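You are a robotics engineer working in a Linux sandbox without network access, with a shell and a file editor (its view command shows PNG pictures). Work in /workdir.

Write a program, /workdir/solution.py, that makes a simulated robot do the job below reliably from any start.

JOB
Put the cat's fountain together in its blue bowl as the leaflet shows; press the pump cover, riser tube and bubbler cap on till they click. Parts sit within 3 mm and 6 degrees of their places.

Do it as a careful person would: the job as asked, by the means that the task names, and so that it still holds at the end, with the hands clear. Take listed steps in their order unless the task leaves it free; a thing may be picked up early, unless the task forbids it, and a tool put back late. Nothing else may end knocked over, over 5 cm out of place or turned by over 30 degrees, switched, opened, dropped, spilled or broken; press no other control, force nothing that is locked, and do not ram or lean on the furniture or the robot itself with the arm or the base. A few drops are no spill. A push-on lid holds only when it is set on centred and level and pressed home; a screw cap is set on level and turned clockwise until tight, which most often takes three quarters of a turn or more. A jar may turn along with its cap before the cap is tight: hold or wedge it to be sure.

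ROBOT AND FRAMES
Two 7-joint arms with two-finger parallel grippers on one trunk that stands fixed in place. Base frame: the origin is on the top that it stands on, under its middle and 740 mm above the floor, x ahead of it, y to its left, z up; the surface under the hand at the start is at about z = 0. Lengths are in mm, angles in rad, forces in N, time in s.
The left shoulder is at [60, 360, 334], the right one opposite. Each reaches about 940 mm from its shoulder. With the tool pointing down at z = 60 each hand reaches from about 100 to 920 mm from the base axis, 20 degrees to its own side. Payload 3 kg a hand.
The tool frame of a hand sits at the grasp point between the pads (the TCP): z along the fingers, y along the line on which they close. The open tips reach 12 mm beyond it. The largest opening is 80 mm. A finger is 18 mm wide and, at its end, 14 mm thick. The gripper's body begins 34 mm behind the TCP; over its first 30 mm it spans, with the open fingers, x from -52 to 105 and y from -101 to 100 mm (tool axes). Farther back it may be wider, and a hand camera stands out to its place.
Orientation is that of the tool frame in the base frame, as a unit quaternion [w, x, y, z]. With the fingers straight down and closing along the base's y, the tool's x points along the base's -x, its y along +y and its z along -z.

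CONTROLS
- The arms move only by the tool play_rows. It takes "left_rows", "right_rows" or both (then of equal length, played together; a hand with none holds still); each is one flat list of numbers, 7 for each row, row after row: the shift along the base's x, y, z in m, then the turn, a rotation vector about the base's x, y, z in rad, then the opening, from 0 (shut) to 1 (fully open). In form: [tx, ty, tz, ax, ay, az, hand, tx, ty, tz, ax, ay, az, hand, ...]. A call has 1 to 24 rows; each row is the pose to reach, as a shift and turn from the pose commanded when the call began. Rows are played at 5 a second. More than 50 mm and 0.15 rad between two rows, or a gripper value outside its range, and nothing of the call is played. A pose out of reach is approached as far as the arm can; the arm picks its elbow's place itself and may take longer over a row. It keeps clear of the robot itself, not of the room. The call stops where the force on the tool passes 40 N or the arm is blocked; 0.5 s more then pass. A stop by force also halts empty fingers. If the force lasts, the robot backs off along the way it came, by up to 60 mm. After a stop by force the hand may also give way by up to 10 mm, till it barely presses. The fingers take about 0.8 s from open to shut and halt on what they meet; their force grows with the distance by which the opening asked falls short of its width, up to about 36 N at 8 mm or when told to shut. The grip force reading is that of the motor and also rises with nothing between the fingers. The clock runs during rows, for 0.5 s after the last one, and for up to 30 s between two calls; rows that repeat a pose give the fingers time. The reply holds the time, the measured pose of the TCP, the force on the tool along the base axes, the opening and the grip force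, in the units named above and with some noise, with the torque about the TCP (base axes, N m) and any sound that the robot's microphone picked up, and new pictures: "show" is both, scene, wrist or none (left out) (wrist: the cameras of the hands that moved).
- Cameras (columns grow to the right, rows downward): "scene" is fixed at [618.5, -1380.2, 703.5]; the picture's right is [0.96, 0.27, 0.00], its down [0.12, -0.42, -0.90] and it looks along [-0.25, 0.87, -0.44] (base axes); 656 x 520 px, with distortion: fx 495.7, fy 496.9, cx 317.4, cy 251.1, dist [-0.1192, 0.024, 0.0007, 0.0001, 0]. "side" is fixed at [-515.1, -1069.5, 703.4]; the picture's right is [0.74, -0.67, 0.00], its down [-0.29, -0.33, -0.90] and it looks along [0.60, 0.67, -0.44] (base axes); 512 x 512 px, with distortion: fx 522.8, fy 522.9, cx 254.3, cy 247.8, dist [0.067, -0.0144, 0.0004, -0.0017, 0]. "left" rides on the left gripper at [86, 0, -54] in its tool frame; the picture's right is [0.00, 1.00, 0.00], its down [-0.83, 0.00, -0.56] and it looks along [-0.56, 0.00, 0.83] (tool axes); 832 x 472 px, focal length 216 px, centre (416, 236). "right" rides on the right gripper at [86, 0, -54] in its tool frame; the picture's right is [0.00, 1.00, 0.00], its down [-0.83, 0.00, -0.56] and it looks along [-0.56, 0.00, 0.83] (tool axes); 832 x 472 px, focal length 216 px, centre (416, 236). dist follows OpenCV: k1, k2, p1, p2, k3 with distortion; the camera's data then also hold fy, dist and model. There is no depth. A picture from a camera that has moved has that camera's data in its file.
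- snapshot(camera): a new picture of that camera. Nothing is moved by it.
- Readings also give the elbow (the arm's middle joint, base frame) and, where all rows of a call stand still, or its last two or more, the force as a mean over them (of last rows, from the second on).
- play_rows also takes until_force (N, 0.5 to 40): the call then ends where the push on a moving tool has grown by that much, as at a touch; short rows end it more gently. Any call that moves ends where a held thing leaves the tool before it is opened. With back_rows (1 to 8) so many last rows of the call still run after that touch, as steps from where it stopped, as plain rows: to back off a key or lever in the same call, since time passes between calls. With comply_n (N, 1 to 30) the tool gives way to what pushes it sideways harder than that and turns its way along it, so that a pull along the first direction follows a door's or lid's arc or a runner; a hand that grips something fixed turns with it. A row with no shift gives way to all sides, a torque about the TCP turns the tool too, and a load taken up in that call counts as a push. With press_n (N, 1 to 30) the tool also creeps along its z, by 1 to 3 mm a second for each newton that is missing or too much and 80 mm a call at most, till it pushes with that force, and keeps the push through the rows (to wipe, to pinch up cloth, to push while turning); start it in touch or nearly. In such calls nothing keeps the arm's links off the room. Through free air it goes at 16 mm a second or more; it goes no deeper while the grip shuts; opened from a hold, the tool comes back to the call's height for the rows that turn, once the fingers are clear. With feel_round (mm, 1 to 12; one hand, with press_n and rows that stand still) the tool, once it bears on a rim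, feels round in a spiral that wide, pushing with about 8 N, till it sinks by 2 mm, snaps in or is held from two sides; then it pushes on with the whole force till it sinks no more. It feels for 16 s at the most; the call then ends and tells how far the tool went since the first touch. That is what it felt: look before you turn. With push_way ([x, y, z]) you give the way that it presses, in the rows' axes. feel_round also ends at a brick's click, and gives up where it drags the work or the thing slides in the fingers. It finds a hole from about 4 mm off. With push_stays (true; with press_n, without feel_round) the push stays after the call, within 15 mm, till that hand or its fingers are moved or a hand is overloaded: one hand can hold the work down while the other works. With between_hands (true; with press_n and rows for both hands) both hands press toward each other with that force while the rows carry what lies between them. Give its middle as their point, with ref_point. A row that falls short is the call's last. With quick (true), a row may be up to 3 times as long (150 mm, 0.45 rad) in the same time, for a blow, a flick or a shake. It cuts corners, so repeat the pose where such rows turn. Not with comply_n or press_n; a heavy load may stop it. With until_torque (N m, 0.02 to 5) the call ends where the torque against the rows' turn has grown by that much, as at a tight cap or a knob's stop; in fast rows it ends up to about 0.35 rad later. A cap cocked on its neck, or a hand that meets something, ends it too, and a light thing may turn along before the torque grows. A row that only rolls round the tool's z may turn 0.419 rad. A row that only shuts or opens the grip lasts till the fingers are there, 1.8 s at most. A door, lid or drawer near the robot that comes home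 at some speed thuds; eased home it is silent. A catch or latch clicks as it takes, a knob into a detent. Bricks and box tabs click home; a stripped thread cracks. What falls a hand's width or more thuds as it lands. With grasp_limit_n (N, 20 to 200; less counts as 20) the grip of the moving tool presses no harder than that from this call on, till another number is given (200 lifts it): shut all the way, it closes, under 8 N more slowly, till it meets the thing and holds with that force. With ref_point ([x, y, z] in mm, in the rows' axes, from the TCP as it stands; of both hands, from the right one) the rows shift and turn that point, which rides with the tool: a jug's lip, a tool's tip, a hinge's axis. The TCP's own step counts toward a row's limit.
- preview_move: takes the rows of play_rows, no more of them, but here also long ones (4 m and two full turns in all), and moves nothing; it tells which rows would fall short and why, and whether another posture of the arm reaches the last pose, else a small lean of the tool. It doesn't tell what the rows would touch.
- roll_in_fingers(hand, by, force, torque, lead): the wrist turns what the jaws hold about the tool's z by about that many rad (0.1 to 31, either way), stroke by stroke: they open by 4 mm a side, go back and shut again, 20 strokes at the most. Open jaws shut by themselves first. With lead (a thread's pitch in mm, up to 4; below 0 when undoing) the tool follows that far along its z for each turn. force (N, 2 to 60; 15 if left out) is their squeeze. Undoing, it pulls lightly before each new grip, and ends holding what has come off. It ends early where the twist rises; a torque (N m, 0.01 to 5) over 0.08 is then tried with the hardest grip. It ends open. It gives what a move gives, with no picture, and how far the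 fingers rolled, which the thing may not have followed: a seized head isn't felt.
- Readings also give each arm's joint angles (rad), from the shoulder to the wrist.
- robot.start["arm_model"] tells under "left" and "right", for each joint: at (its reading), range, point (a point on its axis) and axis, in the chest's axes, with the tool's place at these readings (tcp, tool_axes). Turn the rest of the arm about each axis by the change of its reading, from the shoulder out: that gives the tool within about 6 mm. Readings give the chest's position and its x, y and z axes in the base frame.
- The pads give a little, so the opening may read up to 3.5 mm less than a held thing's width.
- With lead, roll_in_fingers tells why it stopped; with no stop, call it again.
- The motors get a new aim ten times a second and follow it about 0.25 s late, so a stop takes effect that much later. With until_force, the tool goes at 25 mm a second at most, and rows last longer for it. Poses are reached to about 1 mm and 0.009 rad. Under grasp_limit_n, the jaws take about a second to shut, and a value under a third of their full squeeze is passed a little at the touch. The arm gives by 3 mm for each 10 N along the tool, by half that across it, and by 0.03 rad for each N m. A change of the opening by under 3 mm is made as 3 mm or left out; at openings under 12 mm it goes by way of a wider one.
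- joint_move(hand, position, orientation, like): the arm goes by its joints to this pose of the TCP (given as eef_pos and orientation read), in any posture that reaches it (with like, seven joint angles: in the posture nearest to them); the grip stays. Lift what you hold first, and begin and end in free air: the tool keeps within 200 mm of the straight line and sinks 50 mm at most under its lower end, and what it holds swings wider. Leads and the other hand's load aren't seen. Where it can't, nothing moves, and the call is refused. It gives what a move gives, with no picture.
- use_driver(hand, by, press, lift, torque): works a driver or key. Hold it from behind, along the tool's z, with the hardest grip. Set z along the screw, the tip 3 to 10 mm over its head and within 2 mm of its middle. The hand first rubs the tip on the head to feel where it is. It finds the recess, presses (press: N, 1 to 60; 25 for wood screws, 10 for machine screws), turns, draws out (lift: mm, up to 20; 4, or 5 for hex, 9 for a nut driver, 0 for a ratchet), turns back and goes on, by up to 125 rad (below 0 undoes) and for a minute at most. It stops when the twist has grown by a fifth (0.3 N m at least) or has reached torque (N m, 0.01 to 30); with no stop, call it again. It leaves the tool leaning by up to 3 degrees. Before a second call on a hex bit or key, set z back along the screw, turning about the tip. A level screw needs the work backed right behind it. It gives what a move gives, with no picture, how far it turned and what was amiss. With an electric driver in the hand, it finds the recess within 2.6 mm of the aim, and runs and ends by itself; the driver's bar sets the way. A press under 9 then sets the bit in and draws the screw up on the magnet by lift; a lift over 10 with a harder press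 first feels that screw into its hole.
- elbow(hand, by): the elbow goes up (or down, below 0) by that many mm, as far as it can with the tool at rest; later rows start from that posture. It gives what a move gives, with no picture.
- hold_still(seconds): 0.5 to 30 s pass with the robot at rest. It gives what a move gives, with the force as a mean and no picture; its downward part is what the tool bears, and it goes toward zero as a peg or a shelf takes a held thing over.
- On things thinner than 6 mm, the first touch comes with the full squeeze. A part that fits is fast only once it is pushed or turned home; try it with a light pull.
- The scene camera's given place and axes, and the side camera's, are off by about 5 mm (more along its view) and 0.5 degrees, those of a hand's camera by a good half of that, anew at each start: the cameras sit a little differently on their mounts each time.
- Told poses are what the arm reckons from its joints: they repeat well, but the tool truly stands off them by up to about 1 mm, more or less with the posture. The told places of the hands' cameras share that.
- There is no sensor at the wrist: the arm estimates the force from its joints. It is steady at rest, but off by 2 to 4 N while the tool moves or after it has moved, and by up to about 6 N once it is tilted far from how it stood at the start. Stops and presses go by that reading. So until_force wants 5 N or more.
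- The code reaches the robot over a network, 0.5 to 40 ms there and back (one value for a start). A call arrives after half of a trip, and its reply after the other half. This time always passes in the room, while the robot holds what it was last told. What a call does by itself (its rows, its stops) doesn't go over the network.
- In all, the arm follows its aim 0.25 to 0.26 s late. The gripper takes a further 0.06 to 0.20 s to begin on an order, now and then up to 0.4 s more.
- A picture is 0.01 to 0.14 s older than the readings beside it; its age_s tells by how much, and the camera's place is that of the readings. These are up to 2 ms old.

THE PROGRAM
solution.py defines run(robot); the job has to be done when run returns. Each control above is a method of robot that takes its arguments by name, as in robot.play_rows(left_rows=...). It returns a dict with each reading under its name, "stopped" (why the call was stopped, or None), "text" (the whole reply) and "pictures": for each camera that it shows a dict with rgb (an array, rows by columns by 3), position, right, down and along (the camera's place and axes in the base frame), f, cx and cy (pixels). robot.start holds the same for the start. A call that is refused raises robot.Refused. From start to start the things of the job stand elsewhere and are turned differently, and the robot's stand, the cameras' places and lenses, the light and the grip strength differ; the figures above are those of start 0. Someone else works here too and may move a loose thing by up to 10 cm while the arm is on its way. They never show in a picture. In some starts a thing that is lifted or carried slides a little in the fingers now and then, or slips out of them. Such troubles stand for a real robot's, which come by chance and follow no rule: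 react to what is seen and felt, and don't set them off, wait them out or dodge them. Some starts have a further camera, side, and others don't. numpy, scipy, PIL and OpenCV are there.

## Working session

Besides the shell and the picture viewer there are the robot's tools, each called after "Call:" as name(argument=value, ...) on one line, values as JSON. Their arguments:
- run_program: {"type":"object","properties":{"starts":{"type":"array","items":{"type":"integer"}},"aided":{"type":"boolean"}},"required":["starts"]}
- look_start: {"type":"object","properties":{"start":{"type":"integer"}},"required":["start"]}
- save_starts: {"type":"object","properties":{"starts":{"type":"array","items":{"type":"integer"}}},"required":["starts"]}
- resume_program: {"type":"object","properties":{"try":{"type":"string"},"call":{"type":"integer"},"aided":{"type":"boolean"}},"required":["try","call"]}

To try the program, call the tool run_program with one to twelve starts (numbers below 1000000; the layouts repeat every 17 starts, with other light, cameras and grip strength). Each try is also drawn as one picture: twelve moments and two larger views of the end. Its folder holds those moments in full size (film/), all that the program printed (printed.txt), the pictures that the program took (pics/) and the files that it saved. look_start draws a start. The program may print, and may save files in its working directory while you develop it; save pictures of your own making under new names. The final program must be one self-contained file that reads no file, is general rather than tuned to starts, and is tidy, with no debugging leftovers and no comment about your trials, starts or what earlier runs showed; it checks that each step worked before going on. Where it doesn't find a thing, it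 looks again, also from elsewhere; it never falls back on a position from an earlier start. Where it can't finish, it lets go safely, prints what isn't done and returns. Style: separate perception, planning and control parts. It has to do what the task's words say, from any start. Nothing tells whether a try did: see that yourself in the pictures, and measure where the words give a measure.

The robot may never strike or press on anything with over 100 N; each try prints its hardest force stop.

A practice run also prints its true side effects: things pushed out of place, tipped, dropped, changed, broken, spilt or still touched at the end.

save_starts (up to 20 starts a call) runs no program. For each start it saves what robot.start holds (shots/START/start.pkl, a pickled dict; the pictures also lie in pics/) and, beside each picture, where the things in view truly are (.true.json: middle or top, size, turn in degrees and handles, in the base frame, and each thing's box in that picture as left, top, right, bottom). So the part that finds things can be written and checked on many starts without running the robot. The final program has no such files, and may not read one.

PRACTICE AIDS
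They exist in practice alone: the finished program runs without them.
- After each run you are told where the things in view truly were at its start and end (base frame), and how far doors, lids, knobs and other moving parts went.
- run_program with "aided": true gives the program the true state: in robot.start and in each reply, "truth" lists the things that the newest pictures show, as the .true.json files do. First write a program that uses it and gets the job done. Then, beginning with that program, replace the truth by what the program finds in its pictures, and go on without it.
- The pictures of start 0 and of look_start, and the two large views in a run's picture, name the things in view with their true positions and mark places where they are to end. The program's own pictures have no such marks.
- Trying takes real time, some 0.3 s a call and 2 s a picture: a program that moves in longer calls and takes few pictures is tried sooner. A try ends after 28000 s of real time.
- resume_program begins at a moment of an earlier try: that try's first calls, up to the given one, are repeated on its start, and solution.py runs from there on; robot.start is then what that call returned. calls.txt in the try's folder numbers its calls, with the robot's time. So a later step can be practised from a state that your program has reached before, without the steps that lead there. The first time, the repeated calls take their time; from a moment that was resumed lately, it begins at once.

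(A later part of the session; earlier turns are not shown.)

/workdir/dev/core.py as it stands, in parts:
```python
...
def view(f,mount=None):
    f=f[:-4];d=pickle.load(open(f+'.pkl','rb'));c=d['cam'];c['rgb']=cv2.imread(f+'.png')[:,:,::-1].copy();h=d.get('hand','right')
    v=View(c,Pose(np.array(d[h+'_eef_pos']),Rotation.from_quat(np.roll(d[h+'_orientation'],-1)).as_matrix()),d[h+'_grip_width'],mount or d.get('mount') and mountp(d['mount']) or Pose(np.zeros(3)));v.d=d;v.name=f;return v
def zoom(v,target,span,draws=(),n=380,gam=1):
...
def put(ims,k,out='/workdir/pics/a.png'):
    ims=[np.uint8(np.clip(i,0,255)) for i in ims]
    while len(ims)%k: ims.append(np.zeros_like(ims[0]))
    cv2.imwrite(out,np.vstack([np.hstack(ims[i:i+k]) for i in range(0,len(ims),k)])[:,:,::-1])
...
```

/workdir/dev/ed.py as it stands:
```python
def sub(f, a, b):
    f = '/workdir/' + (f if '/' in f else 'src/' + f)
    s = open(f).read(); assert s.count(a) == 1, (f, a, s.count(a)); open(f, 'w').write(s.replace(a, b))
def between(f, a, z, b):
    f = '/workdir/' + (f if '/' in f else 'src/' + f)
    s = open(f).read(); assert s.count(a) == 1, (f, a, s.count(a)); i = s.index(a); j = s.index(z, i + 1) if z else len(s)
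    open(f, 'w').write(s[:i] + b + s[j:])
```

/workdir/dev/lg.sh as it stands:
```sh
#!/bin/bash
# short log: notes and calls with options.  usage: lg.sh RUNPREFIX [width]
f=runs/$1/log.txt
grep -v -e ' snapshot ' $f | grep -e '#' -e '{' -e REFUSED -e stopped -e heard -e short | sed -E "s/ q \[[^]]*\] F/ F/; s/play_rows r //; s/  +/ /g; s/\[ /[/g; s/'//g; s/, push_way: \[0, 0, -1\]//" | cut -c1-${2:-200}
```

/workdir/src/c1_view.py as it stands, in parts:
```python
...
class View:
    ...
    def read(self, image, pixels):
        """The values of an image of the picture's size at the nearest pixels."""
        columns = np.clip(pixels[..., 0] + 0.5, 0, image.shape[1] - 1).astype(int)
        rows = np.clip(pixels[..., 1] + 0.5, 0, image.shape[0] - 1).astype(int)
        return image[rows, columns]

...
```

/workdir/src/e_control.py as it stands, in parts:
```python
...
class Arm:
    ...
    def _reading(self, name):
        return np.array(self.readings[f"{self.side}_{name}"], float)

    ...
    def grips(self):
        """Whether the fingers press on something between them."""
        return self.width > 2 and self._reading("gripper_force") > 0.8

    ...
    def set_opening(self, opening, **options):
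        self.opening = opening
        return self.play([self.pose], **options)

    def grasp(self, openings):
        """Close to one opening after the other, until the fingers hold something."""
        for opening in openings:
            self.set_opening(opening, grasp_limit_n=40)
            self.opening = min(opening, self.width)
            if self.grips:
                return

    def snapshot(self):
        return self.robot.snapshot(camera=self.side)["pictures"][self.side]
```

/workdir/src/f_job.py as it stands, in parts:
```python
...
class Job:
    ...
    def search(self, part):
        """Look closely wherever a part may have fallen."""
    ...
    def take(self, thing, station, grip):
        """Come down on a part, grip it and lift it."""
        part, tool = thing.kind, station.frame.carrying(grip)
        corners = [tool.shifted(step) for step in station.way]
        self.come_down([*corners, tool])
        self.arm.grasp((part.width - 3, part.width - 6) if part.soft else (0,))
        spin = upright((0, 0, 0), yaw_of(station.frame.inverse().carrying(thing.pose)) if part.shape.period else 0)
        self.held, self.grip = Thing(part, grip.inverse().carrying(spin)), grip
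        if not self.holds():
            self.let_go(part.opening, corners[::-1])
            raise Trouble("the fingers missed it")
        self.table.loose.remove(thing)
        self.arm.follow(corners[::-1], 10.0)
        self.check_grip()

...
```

```bash
cd /workdir && python3 - <<'E'
import re,glob
for f in sorted(glob.glob('runs/02[0-4]_*/log.txt')):
    L=open(f).read().split('\n'); out=[]; on=False
    for l in L:
        if 'fitting =====' in l: on='===== sleev' in l
        if 'check_seated' in l: on=False
        m=re.search(r' w ([\d.]+) ([\d.]+)',l)
        if on and m and float(m[1])<58: out.append('%s/%s%s'%(m[1],m[2],'!' if 'held thing' in l else ''))
    print(f[5:-8],' '.join(out[:13]))
E
cat dev/x2.py
```

```text
020_start1 
020_start14 
020_start16 
020_start3 
020_start4 
020_start9 51.5/2.6 51.5/2.7 51.5/2.9 51.5/2.4 51.5/2.9 52.5/5.4 53.2/11.1 53.0/12.4 53.0/12.4 53.0/12.8 53.2/11.8
021_start1 51.0/1.5! 51.0/1.0 51.0/1.1 51.0/1.1 51.0/0.5 52.5/6.9 53.3/14.3 53.1/13.1
021_start12 51.5/3.2! 51.5/2.2! 51.0/1.4 51.0/0.8 52.9/6.9 54.6/11.7 54.9/12.1
021_start14 48.6/2.4! 51.0/0.1 51.0/0.1 51.0/0.1 51.0/0.1 51.0/0.0 51.0/0.0 49.5/2.1! 49.5/1.7 49.5/1.7 49.5/2.0 49.5/2.4 51.9/13.7
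021_start16 51.5/1.9 52.5/6.3 51.8/4.6 52.5/5.5 52.5/7.0 52.8/8.5 53.1/8.7
021_start3 51.1/1.8 51.1/1.3! 51.1/1.3 51.1/0.4 53.2/6.6 54.6/12.7 54.6/12.8 54.6/13.2 54.6/13.2 54.6/13.3 54.6/12.9 54.6/12.4 54.6/13.4
021_start4 51.6/3.0 51.6/2.9 51.6/2.1 51.6/2.5 51.6/2.4 52.8/6.2 53.6/8.6 52.8/6.6
022_start10 56.6/0.2 49.3/1.6 49.3/1.9 49.0/1.6! 49.0/1.3 49.0/1.2 49.0/1.2 51.0/7.9 54.0/19.9 54.3/20.0
022_start11 57.2/0.1 50.2/3.2 49.3/1.4! 49.3/1.4 49.3/1.1 49.3/1.7 51.5/7.1 53.2/11.8
022_start13 56.6/0.0 49.1/1.9 49.0/1.1! 49.0/0.9 49.0/1.1 49.0/1.7 51.4/11.7 52.8/22.4 52.8/21.9
022_start14 56.8/0.0 48.0/2.4! 48.0/2.1 48.0/1.8 48.0/1.9 48.0/2.4 50.8/15.8 53.9/36.6 53.9/36.9
022_start15 56.8/0.1 49.9/2.5 49.3/1.3 49.3/2.3 49.3/1.3 49.3/1.3 51.9/9.0 54.5/18.7 54.5/18.6
022_start2 57.0/0.0 49.5/1.9 49.5/1.8 49.5/1.5 49.5/1.5 49.5/1.3 51.5/7.8 54.5/16.4 54.5/16.5
022_start4 56.8/0.0 49.6/1.7 50.0/3.3 49.2/1.7 49.2/0.9 49.2/1.4 52.4/10.4 54.4/17.7 54.4/18.0
022_start5 56.6/0.0 49.0/2.0! 49.0/1.2 49.0/1.1 49.0/2.0 51.4/11.5 53.3/25.7 53.3/25.3
022_start7 56.8/0.1 46.2/2.7! 46.4/2.4 49.5/0.1 49.5/0.1 49.5/0.0 49.5/0.0 56.5/0.0 49.5/3.2 49.3/2.6! 49.1/1.9 48.8/1.3 49.1/2.1
022_start8 56.9/0.1 49.3/1.9 49.3/1.6 49.5/2.3 49.3/1.3 51.5/9.1 54.4/21.4 54.4/21.6
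023_start13 
024_start0 
024_start10 
024_start13 44.2/8.9! 51.0/1.7! 51.0/1.0 51.0/1.8 51.0/1.0 51.0/1.5 53.3/11.0 54.5/23.0 54.5/23.4
024_start2 52.0/1.1 52.0/0.6 52.0/1.0 52.0/0.6 52.0/0.8 52.2/0.9 52.2/0.7 52.5/1.4 52.2/1.3 52.2/1.6 52.2/0.7 52.2/1.1 52.2/0.4
024_start7 51.3/3.8! 50.8/1.8 50.6/0.8 50.6/0.8 50.6/0.9 50.6/1.9 50.6/1.2 50.6/1.0 50.6/1.0 52.1/2.4! 52.1/2.6 51.9/0.8 51.9/0.8
024_start8 

def run(robot):
    r = Recorder(robot); a = Arm(r, 'right', dict(robot.start)); home = a.pose
    def st(rep): return '%.1f/%.1f%s' % (a.width, a._reading('gripper_force'), 'L' if rep['stopped'] and 'held' in rep['stopped'] else 'S' if rep['stopped'] else '')
    def z():
        a.snapshot(); T = r.truth['foam sleeve']; return 'dz%.0f t%s' % (a.pose.at[2] - T['centre'][2], T.get('tilt'))
    for target in (53.5, 52, 50, 47, 44, 40, 52, 47, 44):
        out = [st(a.set_opening(target, grasp_limit_n=40))]
        a.opening = min(a.opening, a.width)
        out.append(st(a.play([a.pose] * 4)))
        for d in ((0, 0, 15), (0, 0, 25), (30, 0, 25), (-10, 0, 25), (30, 0, 25), (0, 0, 25), (0, 0, 25)):
            out.append(st(a.play(a.pose.line_to(home.shifted(d), 15) + [home.shifted(d)] * 2)))
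        out.append(z())
        a.follow([home], 5, until_force=8); a.set_opening(67); a.play([home] * 5)
        print(target, *out)
```

```bash
cd /workdir && grep -v snapshot runs/023*/log.txt | sed -E "s/ q \[[^]]*\] F/ F/" | cut -c1-170 | head -70
```

```text
1 play_rows r t 139.4 [225.1, -562.7, 24.7] F [0.5, 0.0, 0.3] w 53.6 0.1 {'grasp_limit_n': 40}  
2 play_rows r t 140.7 [225.1, -562.7, 24.7] F [0.4, 0.0, 0.2] w 53.6 0.2   
3 play_rows r t 141.8 [225.0, -562.5, 38.6] F [2.3, -0.5, -1.4] w 53.6 0.0   
4 play_rows r t 142.9 [225.2, -562.4, 48.5] F [1.3, -0.7, -1.2] w 53.6 0.1   
5 play_rows r t 144.3 [255.2, -562.5, 48.4] F [2.7, 1.4, 1.1] w 53.6 0.0   
6 play_rows r t 145.8 [215.4, -562.1, 48.4] F [3.2, 1.0, 0.2] w 53.6 0.1   
7 play_rows r t 147.3 [254.9, -562.7, 49.1] F [0.6, 0.9, -0.9] w 53.6 0.0   
8 play_rows r t 148.6 [225.0, -562.0, 48.5] F [0.8, 0.6, 0.3] w 53.6 0.0   
9 play_rows r t 149.7 [224.7, -563.1, 48.6] F [2.0, 1.1, -0.4] w 53.6 0.1   
11 play_rows r t 151.1 [224.7, -562.2, 38.2] F [1.4, -1.4, -0.3] w 53.8 0.2 {'until_force': 8} stopped in row 4 (right hand): the force on the tool changed by as much as 
12 play_rows r t 152.0 [224.6, -562.1, 38.2] F [1.2, -1.3, -0.9] w 66.6 0.1   
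13 play_rows r t 153.5 [225.2, -563.1, 23.6] F [0.4, 1.5, -0.2] w 66.6 0.2   
14 play_rows r t 154.6 [225.2, -563.1, 23.6] F [0.4, 1.5, 0.0] w 52.1 2.4 {'grasp_limit_n': 40} stopped in row 1 (right hand): the held thing left the tool; the commanded
15 play_rows r t 155.9 [225.2, -563.1, 23.6] F [0.4, 1.5, -0.1] w 52.4 2.5   
16 play_rows r t 157.2 [225.1, -562.2, 39.3] F [2.5, 0.1, -1.2] w 52.8 4.5   
17 play_rows r t 158.3 [224.4, -563.3, 48.3] F [0.3, 0.0, -0.7] w 52.6 4.3   
18 play_rows r t 159.8 [255.2, -561.7, 49.2] F [-0.9, 0.6, -0.3] w 52.6 4.6   
19 play_rows r t 161.3 [215.3, -562.5, 47.9] F [1.4, -0.3, -0.4] w 52.6 4.2   
20 play_rows r t 162.9 [255.1, -562.8, 49.3] F [-1.5, 1.4, 0.4] w 52.6 4.5   
21 play_rows r t 164.4 [225.4, -562.4, 48.6] F [0.8, 0.8, 0.2] w 52.6 4.4   
22 play_rows r t 165.5 [224.3, -562.7, 48.6] F [0.6, -0.2, 0.6] w 52.8 4.8   
24 play_rows r t 167.1 [224.8, -562.6, 24.5] F [-1.0, 0.3, 2.8] w 52.6 3.5 {'until_force': 8}  
25 play_rows r t 168.0 [224.7, -562.7, 23.3] F [-0.7, 1.1, 0.5] w 66.6 0.1   
26 play_rows r t 169.5 [225.8, -562.5, 24.2] F [0.5, 2.1, -0.4] w 66.6 0.1   
27 play_rows r t 170.8 [225.8, -562.5, 24.3] F [0.3, 1.9, 0.1] w 50.3 2.2 {'grasp_limit_n': 40}  
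28 play_rows r t 171.8 [225.8, -562.5, 24.3] F [0.4, 2.0, 0.1] w 50.4 2.7  stopped in row 4 (right hand): the held thing left the tool; the commanded pose is now the 
29 play_rows r t 172.5 [225.4, -562.3, 38.8] F [1.3, -0.8, -2.0] w 50.3 2.7  stopped in row 2 (right hand): the held thing left the tool; the commanded pose is now the 
30 play_rows r t 173.7 [225.2, -562.5, 48.4] F [3.0, 2.1, -0.6] w 50.0 1.8   
31 play_rows r t 175.0 [254.5, -562.4, 48.7] F [-0.2, 0.0, 1.7] w 49.8 1.3   
32 play_rows r t 176.5 [215.5, -562.7, 48.5] F [1.4, 0.2, -0.1] w 49.8 0.9   
33 play_rows r t 178.0 [254.8, -561.7, 49.0] F [0.5, -0.2, 0.5] w 49.8 1.1   
34 play_rows r t 179.3 [225.2, -563.5, 48.5] F [2.3, 0.5, 0.6] w 49.8 1.3   
35 play_rows r t 180.4 [224.6, -561.6, 48.7] F [-0.1, -1.0, 2.0] w 49.8 1.4   
37 play_rows r t 182.2 [225.3, -563.2, 24.1] F [0.0, -0.7, 0.9] w 51.0 5.9 {'until_force': 8}  
38 play_rows r t 183.1 [225.3, -563.3, 24.0] F [0.1, -1.1, 0.3] w 67.1 0.0   
39 play_rows r t 184.6 [225.1, -562.3, 24.2] F [0.3, -0.3, 0.3] w 67.1 0.1   
40 play_rows r t 186.3 [225.1, -562.1, 24.1] F [0.0, 0.6, 1.3] w 48.6 4.6 {'grasp_limit_n': 40} stopped in row 1 (right hand): the held thing left the tool; the commanded
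41 play_rows r t 187.2 [225.2, -562.1, 24.1] F [0.1, 0.7, 1.3] w 46.8 5.4  stopped in row 3 (right hand): the held thing left the tool; the commanded pose is now the 
42 play_rows r t 188.8 [224.5, -562.6, 38.8] F [0.9, -0.1, -0.3] w 47.0 0.0   
43 play_rows r t 189.9 [224.8, -562.7, 48.6] F [-1.6, -0.6, -1.5] w 47.0 0.0   
44 play_rows r t 191.4 [255.9, -562.1, 48.8] F [-1.9, 1.3, 0.5] w 47.0 0.1   
45 play_rows r t 192.9 [214.6, -562.3, 47.9] F [1.9, -0.2, 1.2] w 47.0 0.0   
46 play_rows r t 194.4 [255.0, -563.1, 49.3] F [-2.3, 0.6, 1.3] w 47.0 0.0   
47 play_rows r t 196.0 [225.2, -562.1, 48.9] F [0.4, 0.4, -0.2] w 47.0 0.0   
48 play_rows r t 197.1 [224.7, -562.4, 48.9] F [1.0, -0.8, 0.4] w 47.0 0.1   
50 play_rows r t 198.5 [224.6, -562.5, 38.0] F [2.1, -0.7, 1.4] w 47.0 0.0 {'until_force': 8} stopped in row 4 (right hand): the force on the tool changed by as much as w
51 play_rows r t 199.4 [224.5, -562.5, 38.0] F [2.2, -0.7, 1.1] w 67.1 0.0   
52 play_rows r t 200.9 [225.2, -562.7, 24.0] F [0.4, -1.0, 0.5] w 67.1 0.2   
53 play_rows r t 202.2 [225.3, -562.7, 24.1] F [0.3, -0.8, 0.6] w 37.7 13.0 {'grasp_limit_n': 40} stopped in row 1 (right hand): the held thing left the tool; the command
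54 play_rows r t 203.9 [225.2, -562.7, 24.1] F [0.2, -1.4, 0.9] w 38.8 8.6   
55 play_rows r t 205.0 [225.1, -562.6, 39.4] F [0.7, 0.0, 0.8] w 38.8 8.3   
56 play_rows r t 206.2 [224.7, -562.8, 48.0] F [-0.9, 0.2, -0.5] w 38.8 8.5   
57 play_rows r t 207.7 [255.6, -561.6, 48.6] F [-1.5, 1.5, -0.1] w 38.8 8.3   
58 play_rows r t 209.2 [214.8, -563.3, 49.0] F [1.5, 0.7, 0.8] w 38.8 9.0   
59 play_rows r t 210.7 [254.6, -562.1, 48.6] F [-1.1, -1.2, 0.8] w 38.8 8.4   
60 play_rows r t 212.0 [225.6, -562.3, 48.2] F [1.8, 0.2, -0.8] w 38.8 8.3   
61 play_rows r t 213.1 [224.4, -562.6, 49.2] F [0.6, 1.6, -0.5] w 38.8 8.8   
63 play_rows r t 214.9 [225.9, -562.7, 24.1] F [1.7, 2.1, 2.2] w 38.8 8.6 {'until_force': 8}  
64 play_rows r t 215.8 [225.4, -562.8, 24.1] F [2.2, 2.4, 0.8] w 66.8 0.0   
65 play_rows r t 217.3 [225.3, -562.4, 23.1] F [3.0, 2.2, 1.0] w 66.8 0.1   
66 play_rows r t 218.4 [225.3, -562.3, 23.3] F [3.0, 2.0, 1.9] w 41.4 6.6 {'grasp_limit_n': 40}  
67 play_rows r t 219.8 [225.3, -562.3, 23.3] F [3.0, 2.0, 1.8] w 41.2 5.9   
68 play_rows r t 221.1 [224.5, -563.1, 38.9] F [0.8, 0.5, -0.1] w 41.2 5.4   
69 play_rows r t 222.2 [225.1, -561.8, 48.5] F [1.6, 0.4, -2.3] w 41.2 5.8   
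70 play_rows r t 223.5 [255.1, -562.7, 48.5] F [-2.6, -0.7, -0.2] w 41.2 5.9   
71 play_rows r t 225.0 [215.2, -562.4, 48.5] F [2.5, -1.5, -0.7] w 41.2 6.1   
72 play_rows r t 226.5 [254.9, -562.2, 49.4] F [-0.4, -0.9, 1.4] w 41.2 6.4   
73 play_rows r t 227.8 [224.5, -562.7, 48.2] F [1.6, 0.2, 0.2] w 41.2 5.2   
74 play_rows r t 229.0 [225.4, -562.6, 48.8] F [-0.4, 0.6, 1.1] w 41.2 6.1   
76 play_rows r t 230.8 [225.0, -562.4, 24.2] F [1.4, -1.4, 0.8] w 41.2 5.8 {'until_force': 8}  
```

```bash
cd /workdir && python3 - <<'E'
exec(open('dev/ed.py').read())
sub('e_control.py','self._reading("gripper_force") > 0.8','self._reading("gripper_force") > 0.35')
between('e_control.py','    def grasp(self, openings):','    def snapshot','''    def grasp(self, opening):
        """Close the fingers; where a soft thing lets them overshoot, they stay there."""
        self.set_opening(opening, grasp_limit_n=40)
        self.opening = min(opening, self.width)

''')
sub('f_job.py','self.arm.grasp((part.width - 3, part.width - 6) if part.soft else (0,))','self.arm.grasp(part.width - 6 if part.soft else 0)')
E
bash dev/lg.sh 024_start7 230 | grep -v 'route [0-9]' | grep -e '#' | grep -v -e watch_held -e ' aim ' | head -60
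```

```text
 # calibrate [-0.88 -3.54 -2.42 -0.26 -0.07 -0.07] bowl [311.5 -350.7 0. ] tilt0.0 s0.68
 # inventory disc [368.3 -132.6 0. ] tilt0.0 s0.81; holde [377.1 -562.1 0. ] tilt0.0 s0.76; cup [102.4 -112.5 -0. ] tilt0.0 s0.88; tube [241.5 -705. -0. ] tilt0.0 s0.80; sleev [219.8 -576.7 -0. ] tilt0.0 s0.83; cap [386.6 -757.4 0
 # fitting ===== motor [149.5 -238.4 -0. ] tilt0.0 s0.75 None
 # confirm motor [149.5 -235.9 -0. ] tilt0.0 s0.67 T[148.0, -236.0] z0.0 t0
 # staging lean -45 h 85 90 roll 0 put [173. -226. 0.] q [0.4 -0.05 0.81 2.93 -0.19 1.02 -0.12] [0.5 0.03 0.62 2.93 -0.4 0.96 -0.08]
 # fitting ===== motor [172. -225.7 0. ] tilt0.0 s1.00 lean 0 h -165 180 roll 0 put [311. -351. 6.] q [0.91 0.19 0.2 2.89 2.63 -0.08 1.36] [-0.69 0.22 0.88 2.67 2.65 -0.37 0.64]
 # confirm motor [172.3 -226.4 -0.1] tilt0.0 s0.88 T[171.0, -227.0] z0.0 t0
 # check_seated motor [311.7 -350.5 6. ] tilt0.2 s0.64; motor [311.8 -350.5 6.1] tilt0.1 s0.64 T[310.0, -350.0] z6.0 t0
 # fitting ===== impel [171.9 -441.1 4. ] tilt0.0 s0.76 lean 15 h 136 -60 roll 0 put [312. -351. 12.] q [1.9 -0.35 -2.42 2.83 2.64 -0.35 0.74] [0.9 0.12 -0.41 2.79 2.4 -0.32 -0.88]
 # confirm impel [171.7 -438.3 4. ] tilt0.0 s0.77 T[172.0, -438.0] z4.0 t0
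 # fitting ===== impel [171.7 -438.3 4. ] tilt0.0 s0.77 None
 # !!!!! TROUBLE the arm finds no way | last: impel [171.5 -438.5 4. ] tilt0.0 s0.66; impel [171.7 -438.3 4. ] tilt0.0 s0.77
 # inventory disc [368.3 -132.6 0. ] tilt0.0 s0.81; holde [377.1 -562.1 0. ] tilt0.0 s0.76; cup [102.4 -112.5 -0. ] tilt0.0 s0.88; tube [241.5 -705. -0. ] tilt0.0 s0.80; sleev [219.8 -576.7 -0. ] tilt0.0 s0.83; cap [386.6 -757.4 0
 # fitting ===== impel [171.7 -438.3 4. ] tilt0.0 s0.77 None
 # confirm impel [173.9 -439.8 4.1] tilt0.0 s0.80 T[172.0, -438.0] z4.0 t0
 # staging lean -45 h -83 -60 roll 0 put [201. -504. 0.] q [0.91 0.56 -1.71 2.96 0.84 1.35 -0.26] [0.54 0.36 -1.3 2.79 0.5 1.15 -0.26]
 # fitting ===== impel [200.2 -504.3 0. ] tilt0.0 s1.00 lean 0 h 80 -165 roll 0 put [312. -351. 12.] q [-0.97 0.21 0.37 2.81 2.63 -0.15 1.64] [-0.79 0.21 0.96 2.67 2.67 -0.39 0.35]
 # confirm impel [200.3 -503. -0. ] tilt0.0 s0.81 T[200.0, -503.0] z0.0 t0
 # check_seated impel [312.6 -350.5 11. ] tilt0.4 s0.78; impel [313.9 -350.2 12.8] tilt0.4 s0.81 T[311.0, -350.0] z11.0 t0
 # fitting ===== cover [216.3 -175. -0. ] tilt0.0 s0.74 lean 0 h -75 -150 roll 0 put [312. -351. 24.] q [0.41 0.29 0.69 2.75 2.28 -0.24 0.1 ] [-0.62 0.23 0.81 2.67 2.63 -0.35 0.13]
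 # confirm cover [215.7 -174.8 0.1] tilt0.0 s0.79 T[215.0, -175.0] z0.0 t0
 # check_seated cover [312.1 -350.3 24.2] tilt0.2 s0.82; cover [312.1 -350.3 24.3] tilt0.2 s0.81 T[310.0, -350.0] z24.0 t0
 # fitting ===== sleev [219.8 -576.7 -0. ] tilt0.0 s0.83 lean 0 h -180 -135 roll 0 put [312. -351. 6.] q [-1.21 0.34 0.42 2.6 2.61 -0.27 -0.3 ] [-0.72 0.22 0.9 2.67 2.65 -0.37 -0.16]
 # confirm sleev [218.7 -575.4 0. ] tilt0.0 s0.86 T[218.0, -574.0] z0.0 t0
 # !!!!! TROUBLE it slipped out of the fingers | last: sleev [218.7 -575.4 0. ] tilt0.0 s0.86; sleev [218.7 -575.4 -0. ] tilt0.0 s0.86
 # inventory sleev [218.8 -575.7 -0. ] tilt0.0 s1.00; disc [368.3 -132.6 0. ] tilt0.0 s0.81; holde [377.1 -562.1 0. ] tilt0.0 s0.76; cup [102.4 -112.5 -0. ] tilt0.0 s0.88; cap [386.6 -757.4 0. ] tilt0.0 s0.82; stand [174.1 -442.7 
 # examine [243. -706. 0.] -> tube [233.2 -677.4 10. ] tilt89.0 s0.48 [244. -711. 11.] | T[251.0, -735.0] z-1.0 t90 10s
 # examine [303. -526. 0.] -> tube [324.2 -494.5 9.8] tilt92.9 s0.38 [313. -527. 8.] | T[251.0, -735.0] z-1.0 t90 9s
 # examine [258. -761. 0.] -> tube [244.8 -717. 5.3] tilt89.6 s0.55 [255. -750. 6.] | T[251.0, -735.0] z-1.0 t90 7s
 # examine [208. 9. 0.] -> tube [187.2 1.2 12.1] tilt88.6 s0.43 [221. 10. 13.] | T[251.0, -735.0] z-1.0 t90 9s
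 # inventory sleev [218.8 -575.7 -0. ] tilt0.0 s1.00; disc [368.3 -132.6 0. ] tilt0.0 s0.81; holde [377.1 -562.1 0. ] tilt0.0 s0.76; cup [102.4 -112.5 -0. ] tilt0.0 s0.88; cap [386.6 -757.4 0. ] tilt0.0 s0.82; stand [174.1 -442.7 
 # examine [247. -716. 0.] -> tube [241.2 -700.1 8.1] tilt90.3 s0.71 [252. -733. 8.] | T[251.0, -735.0] z-1.0 t90 8s
 # fitting ===== sleev [218.8 -575.7 -0. ] tilt0.0 s1.00 lean 0 h -180 -135 roll 0 put [312. -351. 6.] q [-1.21 0.33 0.42 2.6 2.61 -0.27 -0.3 ] [-0.72 0.22 0.9 2.67 2.65 -0.37 -0.16]
 # confirm sleev [220.4 -575.7 -0.1] tilt0.0 s0.86 T[219.0, -574.0] z0.0 t0
 # DROP foam sleeve [342. -431. 114.]
 # !!!!! TROUBLE dropped | last: sleev [220.4 -575.7 -0.1] tilt0.0 s0.86; sleev [220.5 -575.7 -0.1] tilt0.0 s0.86
 # inventory tube [241.2 -700.1 8.1] tilt90.3 s0.71; disc [368.3 -132.6 0. ] tilt0.0 s0.81; holde [377.1 -562.1 0. ] tilt0.0 s0.76; cup [102.4 -112.5 -0. ] tilt0.0 s0.88; cap [386.6 -757.4 0. ] tilt0.0 s0.82; stand [174.1 -442.7 0
 # examine [368. -492. 5.] -> sleev [351.5 -507.1 1.1] tilt2.4 s0.43 [351. -507. 14.] | T[339.0, -431.0] z60.0 t0 8s
 # examine [358. -397. 5.] -> sleev [357. -381.1 37.3] tilt92.8 s0.34 [368. -388. 37.] | T[339.0, -431.0] z60.0 t0 7s
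 # examine [312. -351. 6.] -> sleev [311. -368. 32.7] tilt90.4 s0.31 [314. -355. 33.] | T[339.0, -431.0] z60.0 t0 14s
 # examine [448. -307. 0.] -> sleev [447.9 -320.2 23.3] tilt88.8 s0.22 [435. -318. 24.] | T[339.0, -431.0] z60.0 t0 10s
 # examine [433. 8. 0.] -> sleev [410.9 6.5 28.2] tilt91.8 s0.28 [424. 6. 28.] | T[339.0, -431.0] z60.0 t0 7s
 # inventory tube [241.2 -700.1 8.1] tilt90.3 s0.71; disc [368.3 -132.6 0. ] tilt0.0 s0.81; holde [377.1 -562.1 0. ] tilt0.0 s0.76; cup [102.4 -112.5 -0. ] tilt0.0 s0.88; cap [386.6 -757.4 0. ] tilt0.0 s0.82; stand [174.1 -442.7 0
 # examine [367. -492. 5.] -> sleev [357.8 -506.5 0. ] tilt2.6 s0.43 [358. -507. 13.] | T[339.0, -431.0] z60.0 t0 11s
 # examine [347. -392. 5.] -> sleev [331.7 -376.2 30.4] tilt92.2 s0.32 [332. -389. 30.] | T[339.0, -431.0] z60.0 t0 7s
 # examine [312. -351. 6.] -> sleev [313.4 -334.6 34.5] tilt92.3 s0.35 [312. -347. 34.] | T[339.0, -431.0] z60.0 t0 8s
 # examine [477. -402. 0.] -> sleev [476.2 -409.1 24.1] tilt90.8 s0.30 [489. -409. 24.] | T[339.0, -431.0] z60.0 t0 9s
 # examine [307. -687. 0.] -> sleev [285. -688. 25.5] tilt90.5 s0.26 [297. -684. 25.] | T[339.0, -431.0] z60.0 t0 6s
 # !!!!! TROUBLE it is not to be seen | last: sleev [311.1 -669.2 25.8] tilt89.5 s0.24; sleev [285. -688. 25.5] tilt90.5 s0.26
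 # inventory tube [241.2 -700.1 8.1] tilt90.3 s0.71; disc [368.3 -132.6 0. ] tilt0.0 s0.81; holde [377.1 -562.1 0. ] tilt0.0 s0.76; cup [102.4 -112.5 -0. ] tilt0.0 s0.88; cap [386.6 -757.4 0. ] tilt0.0 s0.82; stand [174.1 -442.7 0
 # examine [362. -397. 5.] -> sleev [362.4 -386.9 34.4] tilt88.5 s0.39 [371. -397. 35.] | T[339.0, -431.0] z60.0 t0 9s
 # examine [342. -487. 0.] -> sleev [316.7 -494.8 31.6] tilt90.4 s0.39 [328. -502. 32.] | T[339.0, -431.0] z60.0 t0 9s
 # examine [312. -351. 6.] -> sleev [298.7 -359. 28.9] tilt88.9 s0.34 [300. -346. 29.] | T[339.0, -431.0] z60.0 t0 10s
 # examine [442. -312. 0.] -> sleev [451.9 -316.7 26.8] tilt89.7 s0.23 [442. -308. 27.] | T[339.0, -431.0] z60.0 t0 9s
 # examine [432. 3. 0.] -> sleev [422. -8.8 28.7] tilt89.9 s0.27 [435. -12. 29.] | T[339.0, -431.0] z60.0 t0 6s
 # inventory tube [241.2 -700.1 8.1] tilt90.3 s0.71; disc [368.3 -132.6 0. ] tilt0.0 s0.81; holde [377.1 -562.1 0. ] tilt0.0 s0.76; cup [102.4 -112.5 -0. ] tilt0.0 s0.88; cap [386.6 -757.4 0. ] tilt0.0 s0.82; stand [174.1 -442.7 0
 # examine [377. -401. 5.] -> sleev [375.6 -384.5 32.4] tilt89.9 s0.28 [387. -391. 32.] | T[339.0, -431.0] z60.0 t0 9s
 # examine [337. -471. 0.] -> sleev [332. -448. 30.7] tilt90.5 s0.28 [330. -461. 31.] | T[339.0, -431.0] z60.0 t0 10s
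 # examine [312. -351. 6.] -> sleev [297.9 -361.8 33.2] tilt89.9 s0.31 [311. -365. 33.] | T[339.0, -431.0] z60.0 t0 11s
 # examine [477. -401. 0.] -> sleev [474.1 -410.6 28.4] tilt89.5 s0.31 [487. -408. 28.] | T[339.0, -431.0] z60.0 t0 10s
```

```bash
cd /workdir && awk '/fitting ===== sleev/{c++} c==1' runs/024_start7/log.txt | sed -E "s/ q \[[^]]*\] F/ F/" | cut -c1-200 | head -50; awk '/fitting ===== impel/{c++} c>=1' runs/024_start7/log.txt | cut -c1-200 | head -32
```

```text
   # fitting ===== sleev [ 219.8 -576.7   -0. ] tilt0.0 s0.83 lean 0 h -180 -135 roll 0 put [ 312. -351.    6.] q [-1.21  0.34  0.42  2.6   2.61 -0.27 -0.3 ] [-0.72  0.22  0.9   2.67  2.65 -0.37 -0.16
165 play_rows r t 216.1 [310.3, -350.0, 78.4] F [-1.3, 0.7, 1.2] w 67.1 0.0   
   # route 3 False
166 joint_move r t 217.4 [318.2, -365.3, 95.5] F [-0.2, 0.0, 1.6] w 67.1 0.1   
167 joint_move r t 219.3 [295.2, -463.8, 111.1] F [0.8, -0.1, 2.1] w 67.1 0.1   
168 joint_move r t 220.6 [219.3, -576.9, 48.3] F [-1.0, 0.4, 2.2] w 67.1 0.1   
169 snapshot s169_fetch_sleeve
   # confirm sleev [ 218.7 -575.4    0. ] tilt0.0 s0.86 T[218.0, -574.0] z0.0 t0
170 play_rows r t 222.2 [219.2, -574.9, 24.4] F [-0.7, 1.8, 1.5] w 67.1 0.0 {'until_force': 10}  
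171 play_rows r t 223.2 [219.3, -574.9, 24.5] F [-0.7, 1.1, 1.7] w 51.3 3.8 {'grasp_limit_n': 40} stopped in row 1 (right hand): the held thing left the tool; the commanded pose is now the 
172 play_rows r t 224.5 [218.4, -575.2, 49.1] F [0.0, 0.6, 1.9] w 50.8 1.8   
   # route 2 True
173 joint_move r t 226.3 [363.9, -447.8, 107.3] F [0.6, 0.8, 1.2] w 50.6 0.8   
174 joint_move r t 227.9 [311.6, -350.3, 93.6] F [0.1, 1.5, 2.8] w 50.6 0.8   
   # !!!!! TROUBLE it slipped out of the fingers | last: sleev [ 218.7 -575.4    0. ] tilt0.0 s0.86; sleev [ 218.7 -575.4   -0. ] tilt0.0 s0.86
175 play_rows r t 229.1 [311.2, -350.2, 109.4] F [0.2, -0.3, 1.8] w 50.6 0.9 {'until_force': 15}  
   # route 2 True
176 joint_move r t 230.6 [277.6, -514.9, 92.0] F [0.2, 2.2, 2.5] w 50.6 1.9   
177 joint_move r t 231.7 [219.8, -577.1, 49.0] F [-0.3, 0.3, 1.7] w 50.6 1.2   
178 snapshot s178_set_down_sleeve
   # watch_held sleev in grip [ 1.65  0.53 -2.5 ] [-0.29 -0.35] s0.76 0.78
179 play_rows r t 232.8 [220.2, -574.6, 36.4] F [1.1, 0.2, 1.8] w 50.6 1.0 {'until_force': 10}  
180 play_rows r t 234.6 [220.3, -575.4, 26.1] F [0.0, -0.3, 1.1] w 50.6 1.0 {'until_force': 6}  
181 play_rows r t 235.5 [220.3, -575.4, 26.0] F [-0.3, -0.5, 1.4] w 66.7 0.0   
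182 play_rows r t 236.6 [220.0, -574.3, 51.1] F [-0.4, -0.6, 1.3] w 66.7 0.0   
183 play_rows r t 237.5 [220.0, -574.3, 51.0] F [-0.6, -0.7, 1.1] w 79.6 0.1   
   # route 2 False
184 joint_move r t 239.1 [276.0, -746.6, 184.9] F [-1.4, 1.7, 2.4] w 79.6 0.0   
185 joint_move r t 241.1 [312.3, -733.7, 197.5] F [-0.5, 0.6, 3.2] w 79.6 0.0   
186 joint_move r t 243.1 [169.7, -700.2, 186.9] F [1.4, -0.4, 1.5] w 79.6 0.2   
187 snapshot s187_look_from_sleeve
   # route 1 False
188 joint_move r t 244.7 [360.8, -710.1, 187.3] F [-0.4, 1.6, 1.2] w 79.6 0.0   
189 snapshot s189_look_from_sleeve
   # route 1 False
190 joint_move r t 246.8 [360.1, -410.8, 187.8] F [0.8, 1.0, 0.4] w 79.6 0.1   
191 snapshot s191_look_from_sleeve
   # route 1 False
192 joint_move r t 248.6 [358.9, -133.8, 186.7] F [1.0, -0.6, -0.2] w 79.6 0.1   
193 snapshot s193_look_from_sleeve
   # route 1 False
194 joint_move r t 250.1 [193.4, -56.9, 187.5] F [-0.1, 0.5, 1.9] w 79.6 0.0   
195 snapshot s195_look_from_sleeve
   # inventory sleev [ 218.8 -575.7   -0. ] tilt0.0 s1.00; disc [ 368.3 -132.6    0. ] tilt0.0 s0.81; holde [ 377.1 -562.1    0. ] tilt0.0 s0.76; cup [ 102.4 -112.5   -0. ] tilt0.0 s0.88; cap [ 386.6 
   # route 1 False
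196 joint_move r t 256.1 [426.0, -347.4, 167.5] F [0.5, 0.1, -0.1] w 79.6 0.1   
197 joint_move r t 258.9 [245.5, -710.8, 140.1] F [0.4, 0.5, 1.2] w 79.6 0.0   
198 snapshot s198_examine_sleeve
   # route 1 False
199 joint_move r t 262.6 [260.0, -696.4, 138.7] F [-0.4, -0.6, 1.7] w 79.6 0.0   
   # fitting ===== impel [ 171.9 -441.1    4. ] tilt0.0 s0.76 lean 15 h 136 -60 roll 0 put [ 312. -351.   12.] q [ 1.9  -0.35 -2.42  2.83  2.64 -0.35  0.74] [ 0.9   0.12 -0.41  2.79  2.4  -0.32 -0.88]
64 play_rows r t 98.1 [312.1, -349.0, 88.6] q [-0.7, 0.23, 0.89, 2.68, 2.62, -0.36, 0.66] F [-0.1, 0.1, 2.2] w 31.0 0.0   
   # route 3 False
65 joint_move r t 100.0 [353.9, -375.5, 103.4] q [-0.21, 0.14, 0.39, 2.64, 2.58, -0.31, 0.83] F [0.5, -0.4, 1.5] w 31.0 0.1   
66 joint_move r t 101.6 [405.6, -380.5, 142.3] q [0.16, 0.04, -0.01, 2.59, 2.6, -0.27, 0.93] F [-1.1, 0.9, 1.7] w 31.0 0.1   
67 joint_move r t 103.6 [389.6, -409.1, 108.5] q [0.94, 0.19, -0.78, 2.63, 2.51, -0.18, 0.73] F [0.0, 2.0, 2.2] w 31.0 0.1   
68 joint_move r t 105.8 [433.1, -435.1, 180.8] q [1.78, 0.39, -1.67, 2.63, 2.68, -0.08, 0.24] F [-1.1, 1.3, 2.1] w 31.0 0.1   
69 joint_move r t 107.6 [171.2, -441.0, 57.7] q [1.87, -0.35, -2.38, 2.83, 2.63, -0.35, 0.77] F [0.3, -1.0, 0.4] w 31.0 0.1   
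70 snapshot s070_fetch_impeller
   # confirm impel [ 171.7 -438.3    4. ] tilt0.0 s0.77 T[172.0, -438.0] z4.0 t0
   # fitting ===== impel [ 171.7 -438.3    4. ] tilt0.0 s0.77 None
   # route 3 False
71 joint_move r t 112.3 [246.9, -612.3, 218.6] q [1.84, 0.26, -2.43, 2.66, 2.64, -0.46, -1.27] F [-0.1, 2.3, 2.1] w 31.0 0.2   
72 joint_move r t 115.2 [315.3, -399.8, 142.7] q [2.17, -0.03, -1.98, 2.7, 2.58, -0.5, -2.88] F [0.8, 0.8, 3.2] w 31.0 0.0   
73 joint_move REFUSED it found no way there; nothing moved [ 1.96 -0.14 -2.24  2.85  2.75 -0.47 -3.04]
74 joint_move r t 116.3 [250.9, -432.8, 118.9] q [1.93, -0.11, -1.96, 2.78, 2.62, -0.5, -2.9] F [0.1, 0.1, 1.6] w 31.0 0.1   
75 joint_move REFUSED it found no way there; nothing moved [ 1.96 -0.14 -2.24  2.85  2.75 -0.47 -3.04]
   # route 1 False
76 joint_move REFUSED it found no way there; nothing moved [ 1.96 -0.14 -2.24  2.85  2.75 -0.47 -3.04]
77 joint_move r t 117.2 [217.7, -438.4, 109.5] q [1.84, -0.15, -1.98, 2.82, 2.63, -0.49, -2.9] F [1.0, -0.1, 0.5] w 31.0 0.1   
78 joint_move REFUSED it found no way there; nothing moved [ 1.96 -0.14 -2.24  2.85  2.75 -0.47 -3.04]
   # route 1 False
79 joint_move REFUSED it found no way there; nothing moved [ 1.96 -0.14 -2.24  2.85  2.75 -0.47 -3.04]
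80 joint_move r t 118.0 [200.7, -439.0, 106.0] q [1.79, -0.17, -1.98, 2.84, 2.64, -0.49, -2.91] F [0.2, 0.6, 1.6] w 31.0 0.1   
81 joint_move REFUSED it found no way there; nothing moved [ 1.96 -0.14 -2.24  2.85  2.75 -0.47 -3.04]
   # route 1 False
82 joint_move REFUSED it found no way there; nothing moved [ 1.96 -0.14 -2.24  2.85  2.75 -0.47 -3.04]
83 joint_move r t 118.8 [192.1, -438.5, 104.4] q [1.77, -0.18, -1.99, 2.86, 2.65, -0.49, -2.91] F [-0.2, 0.4, 1.4] w 31.0 0.1   
84 joint_move REFUSED it found no way there; nothing moved [ 1.96 -0.14 -2.24  2.85  2.75 -0.47 -3.04]
   # route 1 False
85 joint_move REFUSED it found no way there; nothing moved [ 1.96 -0.14 -2.24  2.85  2.75 -0.47 -3.04]
86 joint_move REFUSED it found no way there; nothing moved [ 1.87 -0.16 -2.11  2.85  2.7  -0.48 -2.97]
```

```bash
cd /workdir && for s in 8 0 10 13; do echo == $s; bash dev/lg.sh 024_start$s 200 | grep -v 'route [0-9]' | grep -e '#' | grep -v -e watch_held -e ' aim ' -e inventory -e calibrate -e check_seated | awk '/DROP/{c++} c>=1' | sed -E 's/ \| last.*//; s/ q \[.*//' | tail -n +1 | awk '{a[NR]=$0} /DROP/{l=NR} END{for(i=l;i<=NR && i<l+13;i++) print a[i]}'; done; ls runs/024_start8 | head -30
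```

```text
== 8
 # DROP impeller [296. -522. 122.]
 # !!!!! TROUBLE dropped
 # examine [209. -91. 0.] -> impel [214.5 -110.1 12.3] tilt96.6 s0.48 [209. -98. 11.] | T[263.0, -492.0] z-2.0 t75 10s
 # !!!!! TROUBLE no posture of the arm suits
 # examine [209. -92. 0.] -> impel [193.1 -74. 2.4] tilt79.7 s0.41 [201. -85. 5.] | T[263.0, -492.0] z-2.0 t75 10s
 # !!!!! TROUBLE no posture of the arm suits
 # examine [209. -91. 0.] -> impel [210.2 -65.3 4.5] tilt75.6 s0.50 [214. -78. 8.] | T[263.0, -492.0] z-2.0 t75 9s
 # !!!!! TROUBLE no posture of the arm suits
 # examine [209. -91. 0.] -> impel [219.3 -114.8 8.1] tilt78.3 s0.42 [214. -103. 11.] | T[263.0, -492.0] z-2.0 t75 9s
 # examine [174. -536. 0.] -> impel [158.6 -528.2 22.5] tilt177.9 s0.57 [158. -528. 9.] | T[263.0, -492.0] z-2.0 t75 9s
 # examine [158. -528. -4.] -> impel [160.4 -526.1 21.7] tilt176.9 s0.53 [160. -527. 8.] | T[263.0, -492.0] z-2.0 t75 7s
 # !!!!! TROUBLE it is not where it was seen
 # examine [210. -92. 0.] -> impel [214.5 -110. 12.9] tilt96.8 s0.47 [209. -98. 11.] | T[263.0, -492.0] z-2.0 t75 9s
== 0
 # DROP pump cover [166. -160. 68.]
 # !!!!! TROUBLE dropped
 # !!!!! TROUBLE no posture of the arm suits
 # !!!!! TROUBLE no posture of the arm suits
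 # !!!!! TROUBLE no posture of the arm suits
 # !!!!! TROUBLE no posture of the arm suits
 # !!!!! TROUBLE no posture of the arm suits
 # !!!!! TROUBLE no posture of the arm suits
 # !!!!! TROUBLE
== 10
 # DROP pump motor [238. -210. 63.]
 # !!!!! TROUBLE dropped
 # examine [258. -258. 0.] -> motor [258.3 -254. 21.1] tilt178.4 s0.72 [259. -254. 10.] | T[259.0, -255.0] z0.0 t180 10s
 # examine [259. -254. -1.] -> motor [258.3 -254.5 22.1] tilt179.0 s0.75 [259. -255. 11.] | T[259.0, -255.0] z0.0 t180 6s
 # staging lean 124 h -45 -60 roll 179 put [263. -222. 16.]
 # examine [268. -231. -0.] -> motor [262.1 -223. 16.6] tilt92.4 s0.46 [269. -232. 16.] | T[269.0, -232.0] z-7.0 t92 9s
 # !!!!! TROUBLE it is not where it was seen
 # examine [273. -233. 0.] -> motor [262.5 -223.1 15.6] tilt92.9 s0.52 [269. -232. 15.] | T[269.0, -232.0] z-7.0 t92 11s
 # examine [213. -528. 0.] -> motor [198.1 -529.8 18.7] tilt88.6 s0.23 [199. -541. 19.] | T[269.0, -232.0] z-7.0 t92 9s
 # examine [355. -347. 6.] -> motor [354.7 -347.6 21.3] tilt178.4 s0.39 [355. -347. 10.] | T[269.0, -232.0] z-7.0 t92 10s
 # examine [188. -588. 0.] -> motor [202.7 -564.3 15.6] tilt97.7 s0.19 [200. -575. 14.] | T[269.0, -232.0] z-7.0 t92 10s
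 # examine [173. -813. 0.] -> motor [171.5 -797.9 20.3] tilt92.8 s0.11 [182. -798. 20.] | T[269.0, -232.0] z-7.0 t92 10s
 # examine [214. -528. 0.] -> motor [206. -551.4 14.6] tilt90.7 s0.28 [202. -541. 14.] | T[269.0, -232.0] z-7.0 t92 13s
== 13
 # DROP riser tube [368. -604. 120.]
 # !!!!! TROUBLE dropped
 # examine [472. -588. 0.] -> tube [423.1 -577.1 12.3] tilt90.7 s0.44 [457. -585. 12.] | T[441.0, -582.0] z1.0 t90 8s
 # examine [217. -473. 0.] -> tube [252.1 -445.9 7.3] tilt93.4 s0.32 [232. -475. 5.] | T[441.0, -582.0] z1.0 t90 7s
 # examine [315. -347. 43.] -> tube [323.6 -305.9 51.9] tilt92.1 s0.26 [312. -339. 51.] | T[441.0, -582.0] z1.0 t90 8s
 # examine [302. -523. 0.] -> tube [318.3 -493.4 4.9] tilt91.4 s0.34 [307. -526. 4.] | T[441.0, -582.0] z1.0 t90 8s
 # examine [217. -503. 0.] -> tube [221.4 -499.5 -1.3] tilt1.5 s0.30 [221. -500. 34.] | T[441.0, -582.0] z1.0 t90 11s
 # examine [218. -472. 0.] -> tube [189.2 -447.4 7.9] tilt90.0 s0.30 [211. -474. 8.] | T[441.0, -582.0] z1.0 t90 9s
 # examine [473. -587. 0.] -> tube [436.3 -580.3 12.9] tilt91.4 s0.39 [470. -589. 12.] | T[441.0, -582.0] z1.0 t90 7s
 # examine [315. -347. 43.] -> tube [321.8 -342.8 41.1] tilt2.0 s0.31 [323. -343. 76.] | T[441.0, -582.0] z1.0 t90 6s
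 # examine [208. 8. 0.] -> tube [255.3 20.2 8.2] tilt92.8 s0.36 [221. 13. 6.] | T[441.0, -582.0] z1.0 t90 8s
 # examine [303. -522. 0.] -> tube [318.7 -485.6 12.1] tilt91.7 s0.29 [311. -520. 11.] | T[441.0, -582.0] z1.0 t90 9s
 # !!!!! TROUBLE it is not to be seen
calls.txt
film
film.png
log.txt
pics
printed.txt
s004_look_from_motor.pkl
s004_look_from_motor.png
s006_look_from_motor.pkl
s006_look_from_motor.png
s008_look_from_motor.pkl
s008_look_from_motor.png
s010_look_from_motor.pkl
s010_look_from_motor.png
s012_look_from_motor.pkl
s012_look_from_motor.png
s016_look_from_motor.pkl
s016_look_from_motor.png
s018_look_from_motor.pkl
s018_look_from_motor.png
s020_look_from_motor.pkl
s020_look_from_motor.png
s022_look_from_motor.pkl
s022_look_from_motor.png
s026_stage_motor.pkl
s026_stage_motor.png
s036_set_down_motor.pkl
s036_set_down_motor.png
s045_fetch_motor.pkl
s045_fetch_motor.png
```

```bash
cd /workdir && ls runs/024_start8 | grep -e examine -e look_from | grep png | head -50 | tr '\n' ' '; grep -n 'DROP' runs/024_start{8,0,10,13,7}/log.txt; cat dev/z2.py
```

```text
s004_look_from_motor.png s006_look_from_motor.png s008_look_from_motor.png s010_look_from_motor.png s012_look_from_motor.png s016_look_from_motor.png s018_look_from_motor.png s020_look_from_motor.png s022_look_from_motor.png s056_look_from_motor.png s058_look_from_motor.png s060_look_from_motor.png s062_look_from_motor.png s064_look_from_motor.png s066_examine_motor.png s071_examine_motor.png s106_look_from_impeller.png s108_look_from_impeller.png s110_look_from_impeller.png s112_look_from_impeller.png s114_look_from_impeller.png s116_examine_impeller.png s120_examine_impeller.png s126_look_from_impeller.png s128_look_from_impeller.png s130_look_from_impeller.png s132_look_from_impeller.png s134_look_from_impeller.png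 s136_examine_impeller.png s140_examine_impeller.png s146_look_from_impeller.png s148_look_from_impeller.png s150_look_from_impeller.png s152_look_from_impeller.png s154_look_from_impeller.png s156_examine_impeller.png s160_examine_impeller.png s166_look_from_impeller.png s168_look_from_impeller.png s170_look_from_impeller.png s172_look_from_impeller.png s174_look_from_impeller.png s176_examine_impeller.png s180_examine_impeller.png s184_examine_impeller.png s186_examine_impeller.png s188_examine_impeller.png s191_examine_impeller.png s198_look_from_impeller.png s200_look_from_impeller.png runs/024_start8/log.txt:74:   # DROP pump motor [ 238. -247.   68.]
runs/024_start8/log.txt:148:   # DROP impeller [ 296. -522.  122.]
runs/024_start0/log.txt:48:   # DROP pump motor [ 233. -214.   87.]
runs/024_start0/log.txt:178:   # DROP pump cover [ 166. -160.   68.]
runs/024_start10/log.txt:82:   # DROP pump motor [ 238. -210.   63.]
runs/024_start13/log.txt:221:   # DROP riser tube [ 368. -604.  120.]
runs/024_start7/log.txt:359:   # DROP foam sleeve [ 342. -431.  114.]
exec(open('/workdir/dev/core.py').read())
ims=[]
for f in sys.argv[1:]:
    v=view(glob.glob('runs/'+f+'*.png')[0]); th=[Thing(KN[n],mountp(m)) for n,m in v.d['things']]
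    if v.d.get('held'): th.append(Thing(KN[v.d['held'][0]],v.tool.carrying(mountp(v.d['held'][1]))))
    im=v.rgb.copy().astype(np.uint8); b=th[0]
    P=v.project(b.pose.to_outer(v.edges_of(b.kind.shape,b.pose,th[1:],spacing=4)[0]))
    for u in P: cv2.circle(im,tuple(np.int32(np.round(u))),1,(255,0,0),-1)
    ims.append(im)
put(ims,1)
```

```bash
cd /workdir && cat > dev/r1.py <<'E'
exec(open('/workdir/dev/core.py').read())
cases=[('024_start8',106,114,(263,-492,8)),('024_start0',None,None,(160,-180,10)),('024_start13',None,None,(441,-582,10)),('024_start7',None,None,(324,-383,45))]
import re
ims=[]
for run,a,b,tg in cases:
    L=open('runs/%s/log.txt'%run).read().split('\n'); k=max(i for i,l in enumerate(L) if 'DROP' in l)
    fs=[l.split()[2] for l in L[k:] if ' snapshot ' in l][:5]
    vs=[view('runs/%s/%s.png'%(run,f)) for f in fs]
    vs.sort(key=lambda v:np.linalg.norm(v.camera.at-tg))
    print(run,fs)
    ims+=[zoom(v,tg,220,n=300) for v in vs[:3]]
put(ims,6)
E
python3 dev/r1.py
```

```text
024_start8 ['s106_look_from_impeller', 's108_look_from_impeller', 's110_look_from_impeller', 's112_look_from_impeller', 's114_look_from_impeller']
024_start0 ['s127_look_from_cover', 's129_look_from_cover', 's131_look_from_cover', 's133_look_from_cover', 's135_look_from_cover']
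024_start13 ['s156_look_from_tube', 's158_look_from_tube', 's160_look_from_tube', 's162_look_from_tube', 's164_look_from_tube']
024_start7 ['s251_look_from_sleeve', 's253_look_from_sleeve', 's255_look_from_sleeve', 's257_look_from_sleeve', 's259_look_from_sleeve']
```

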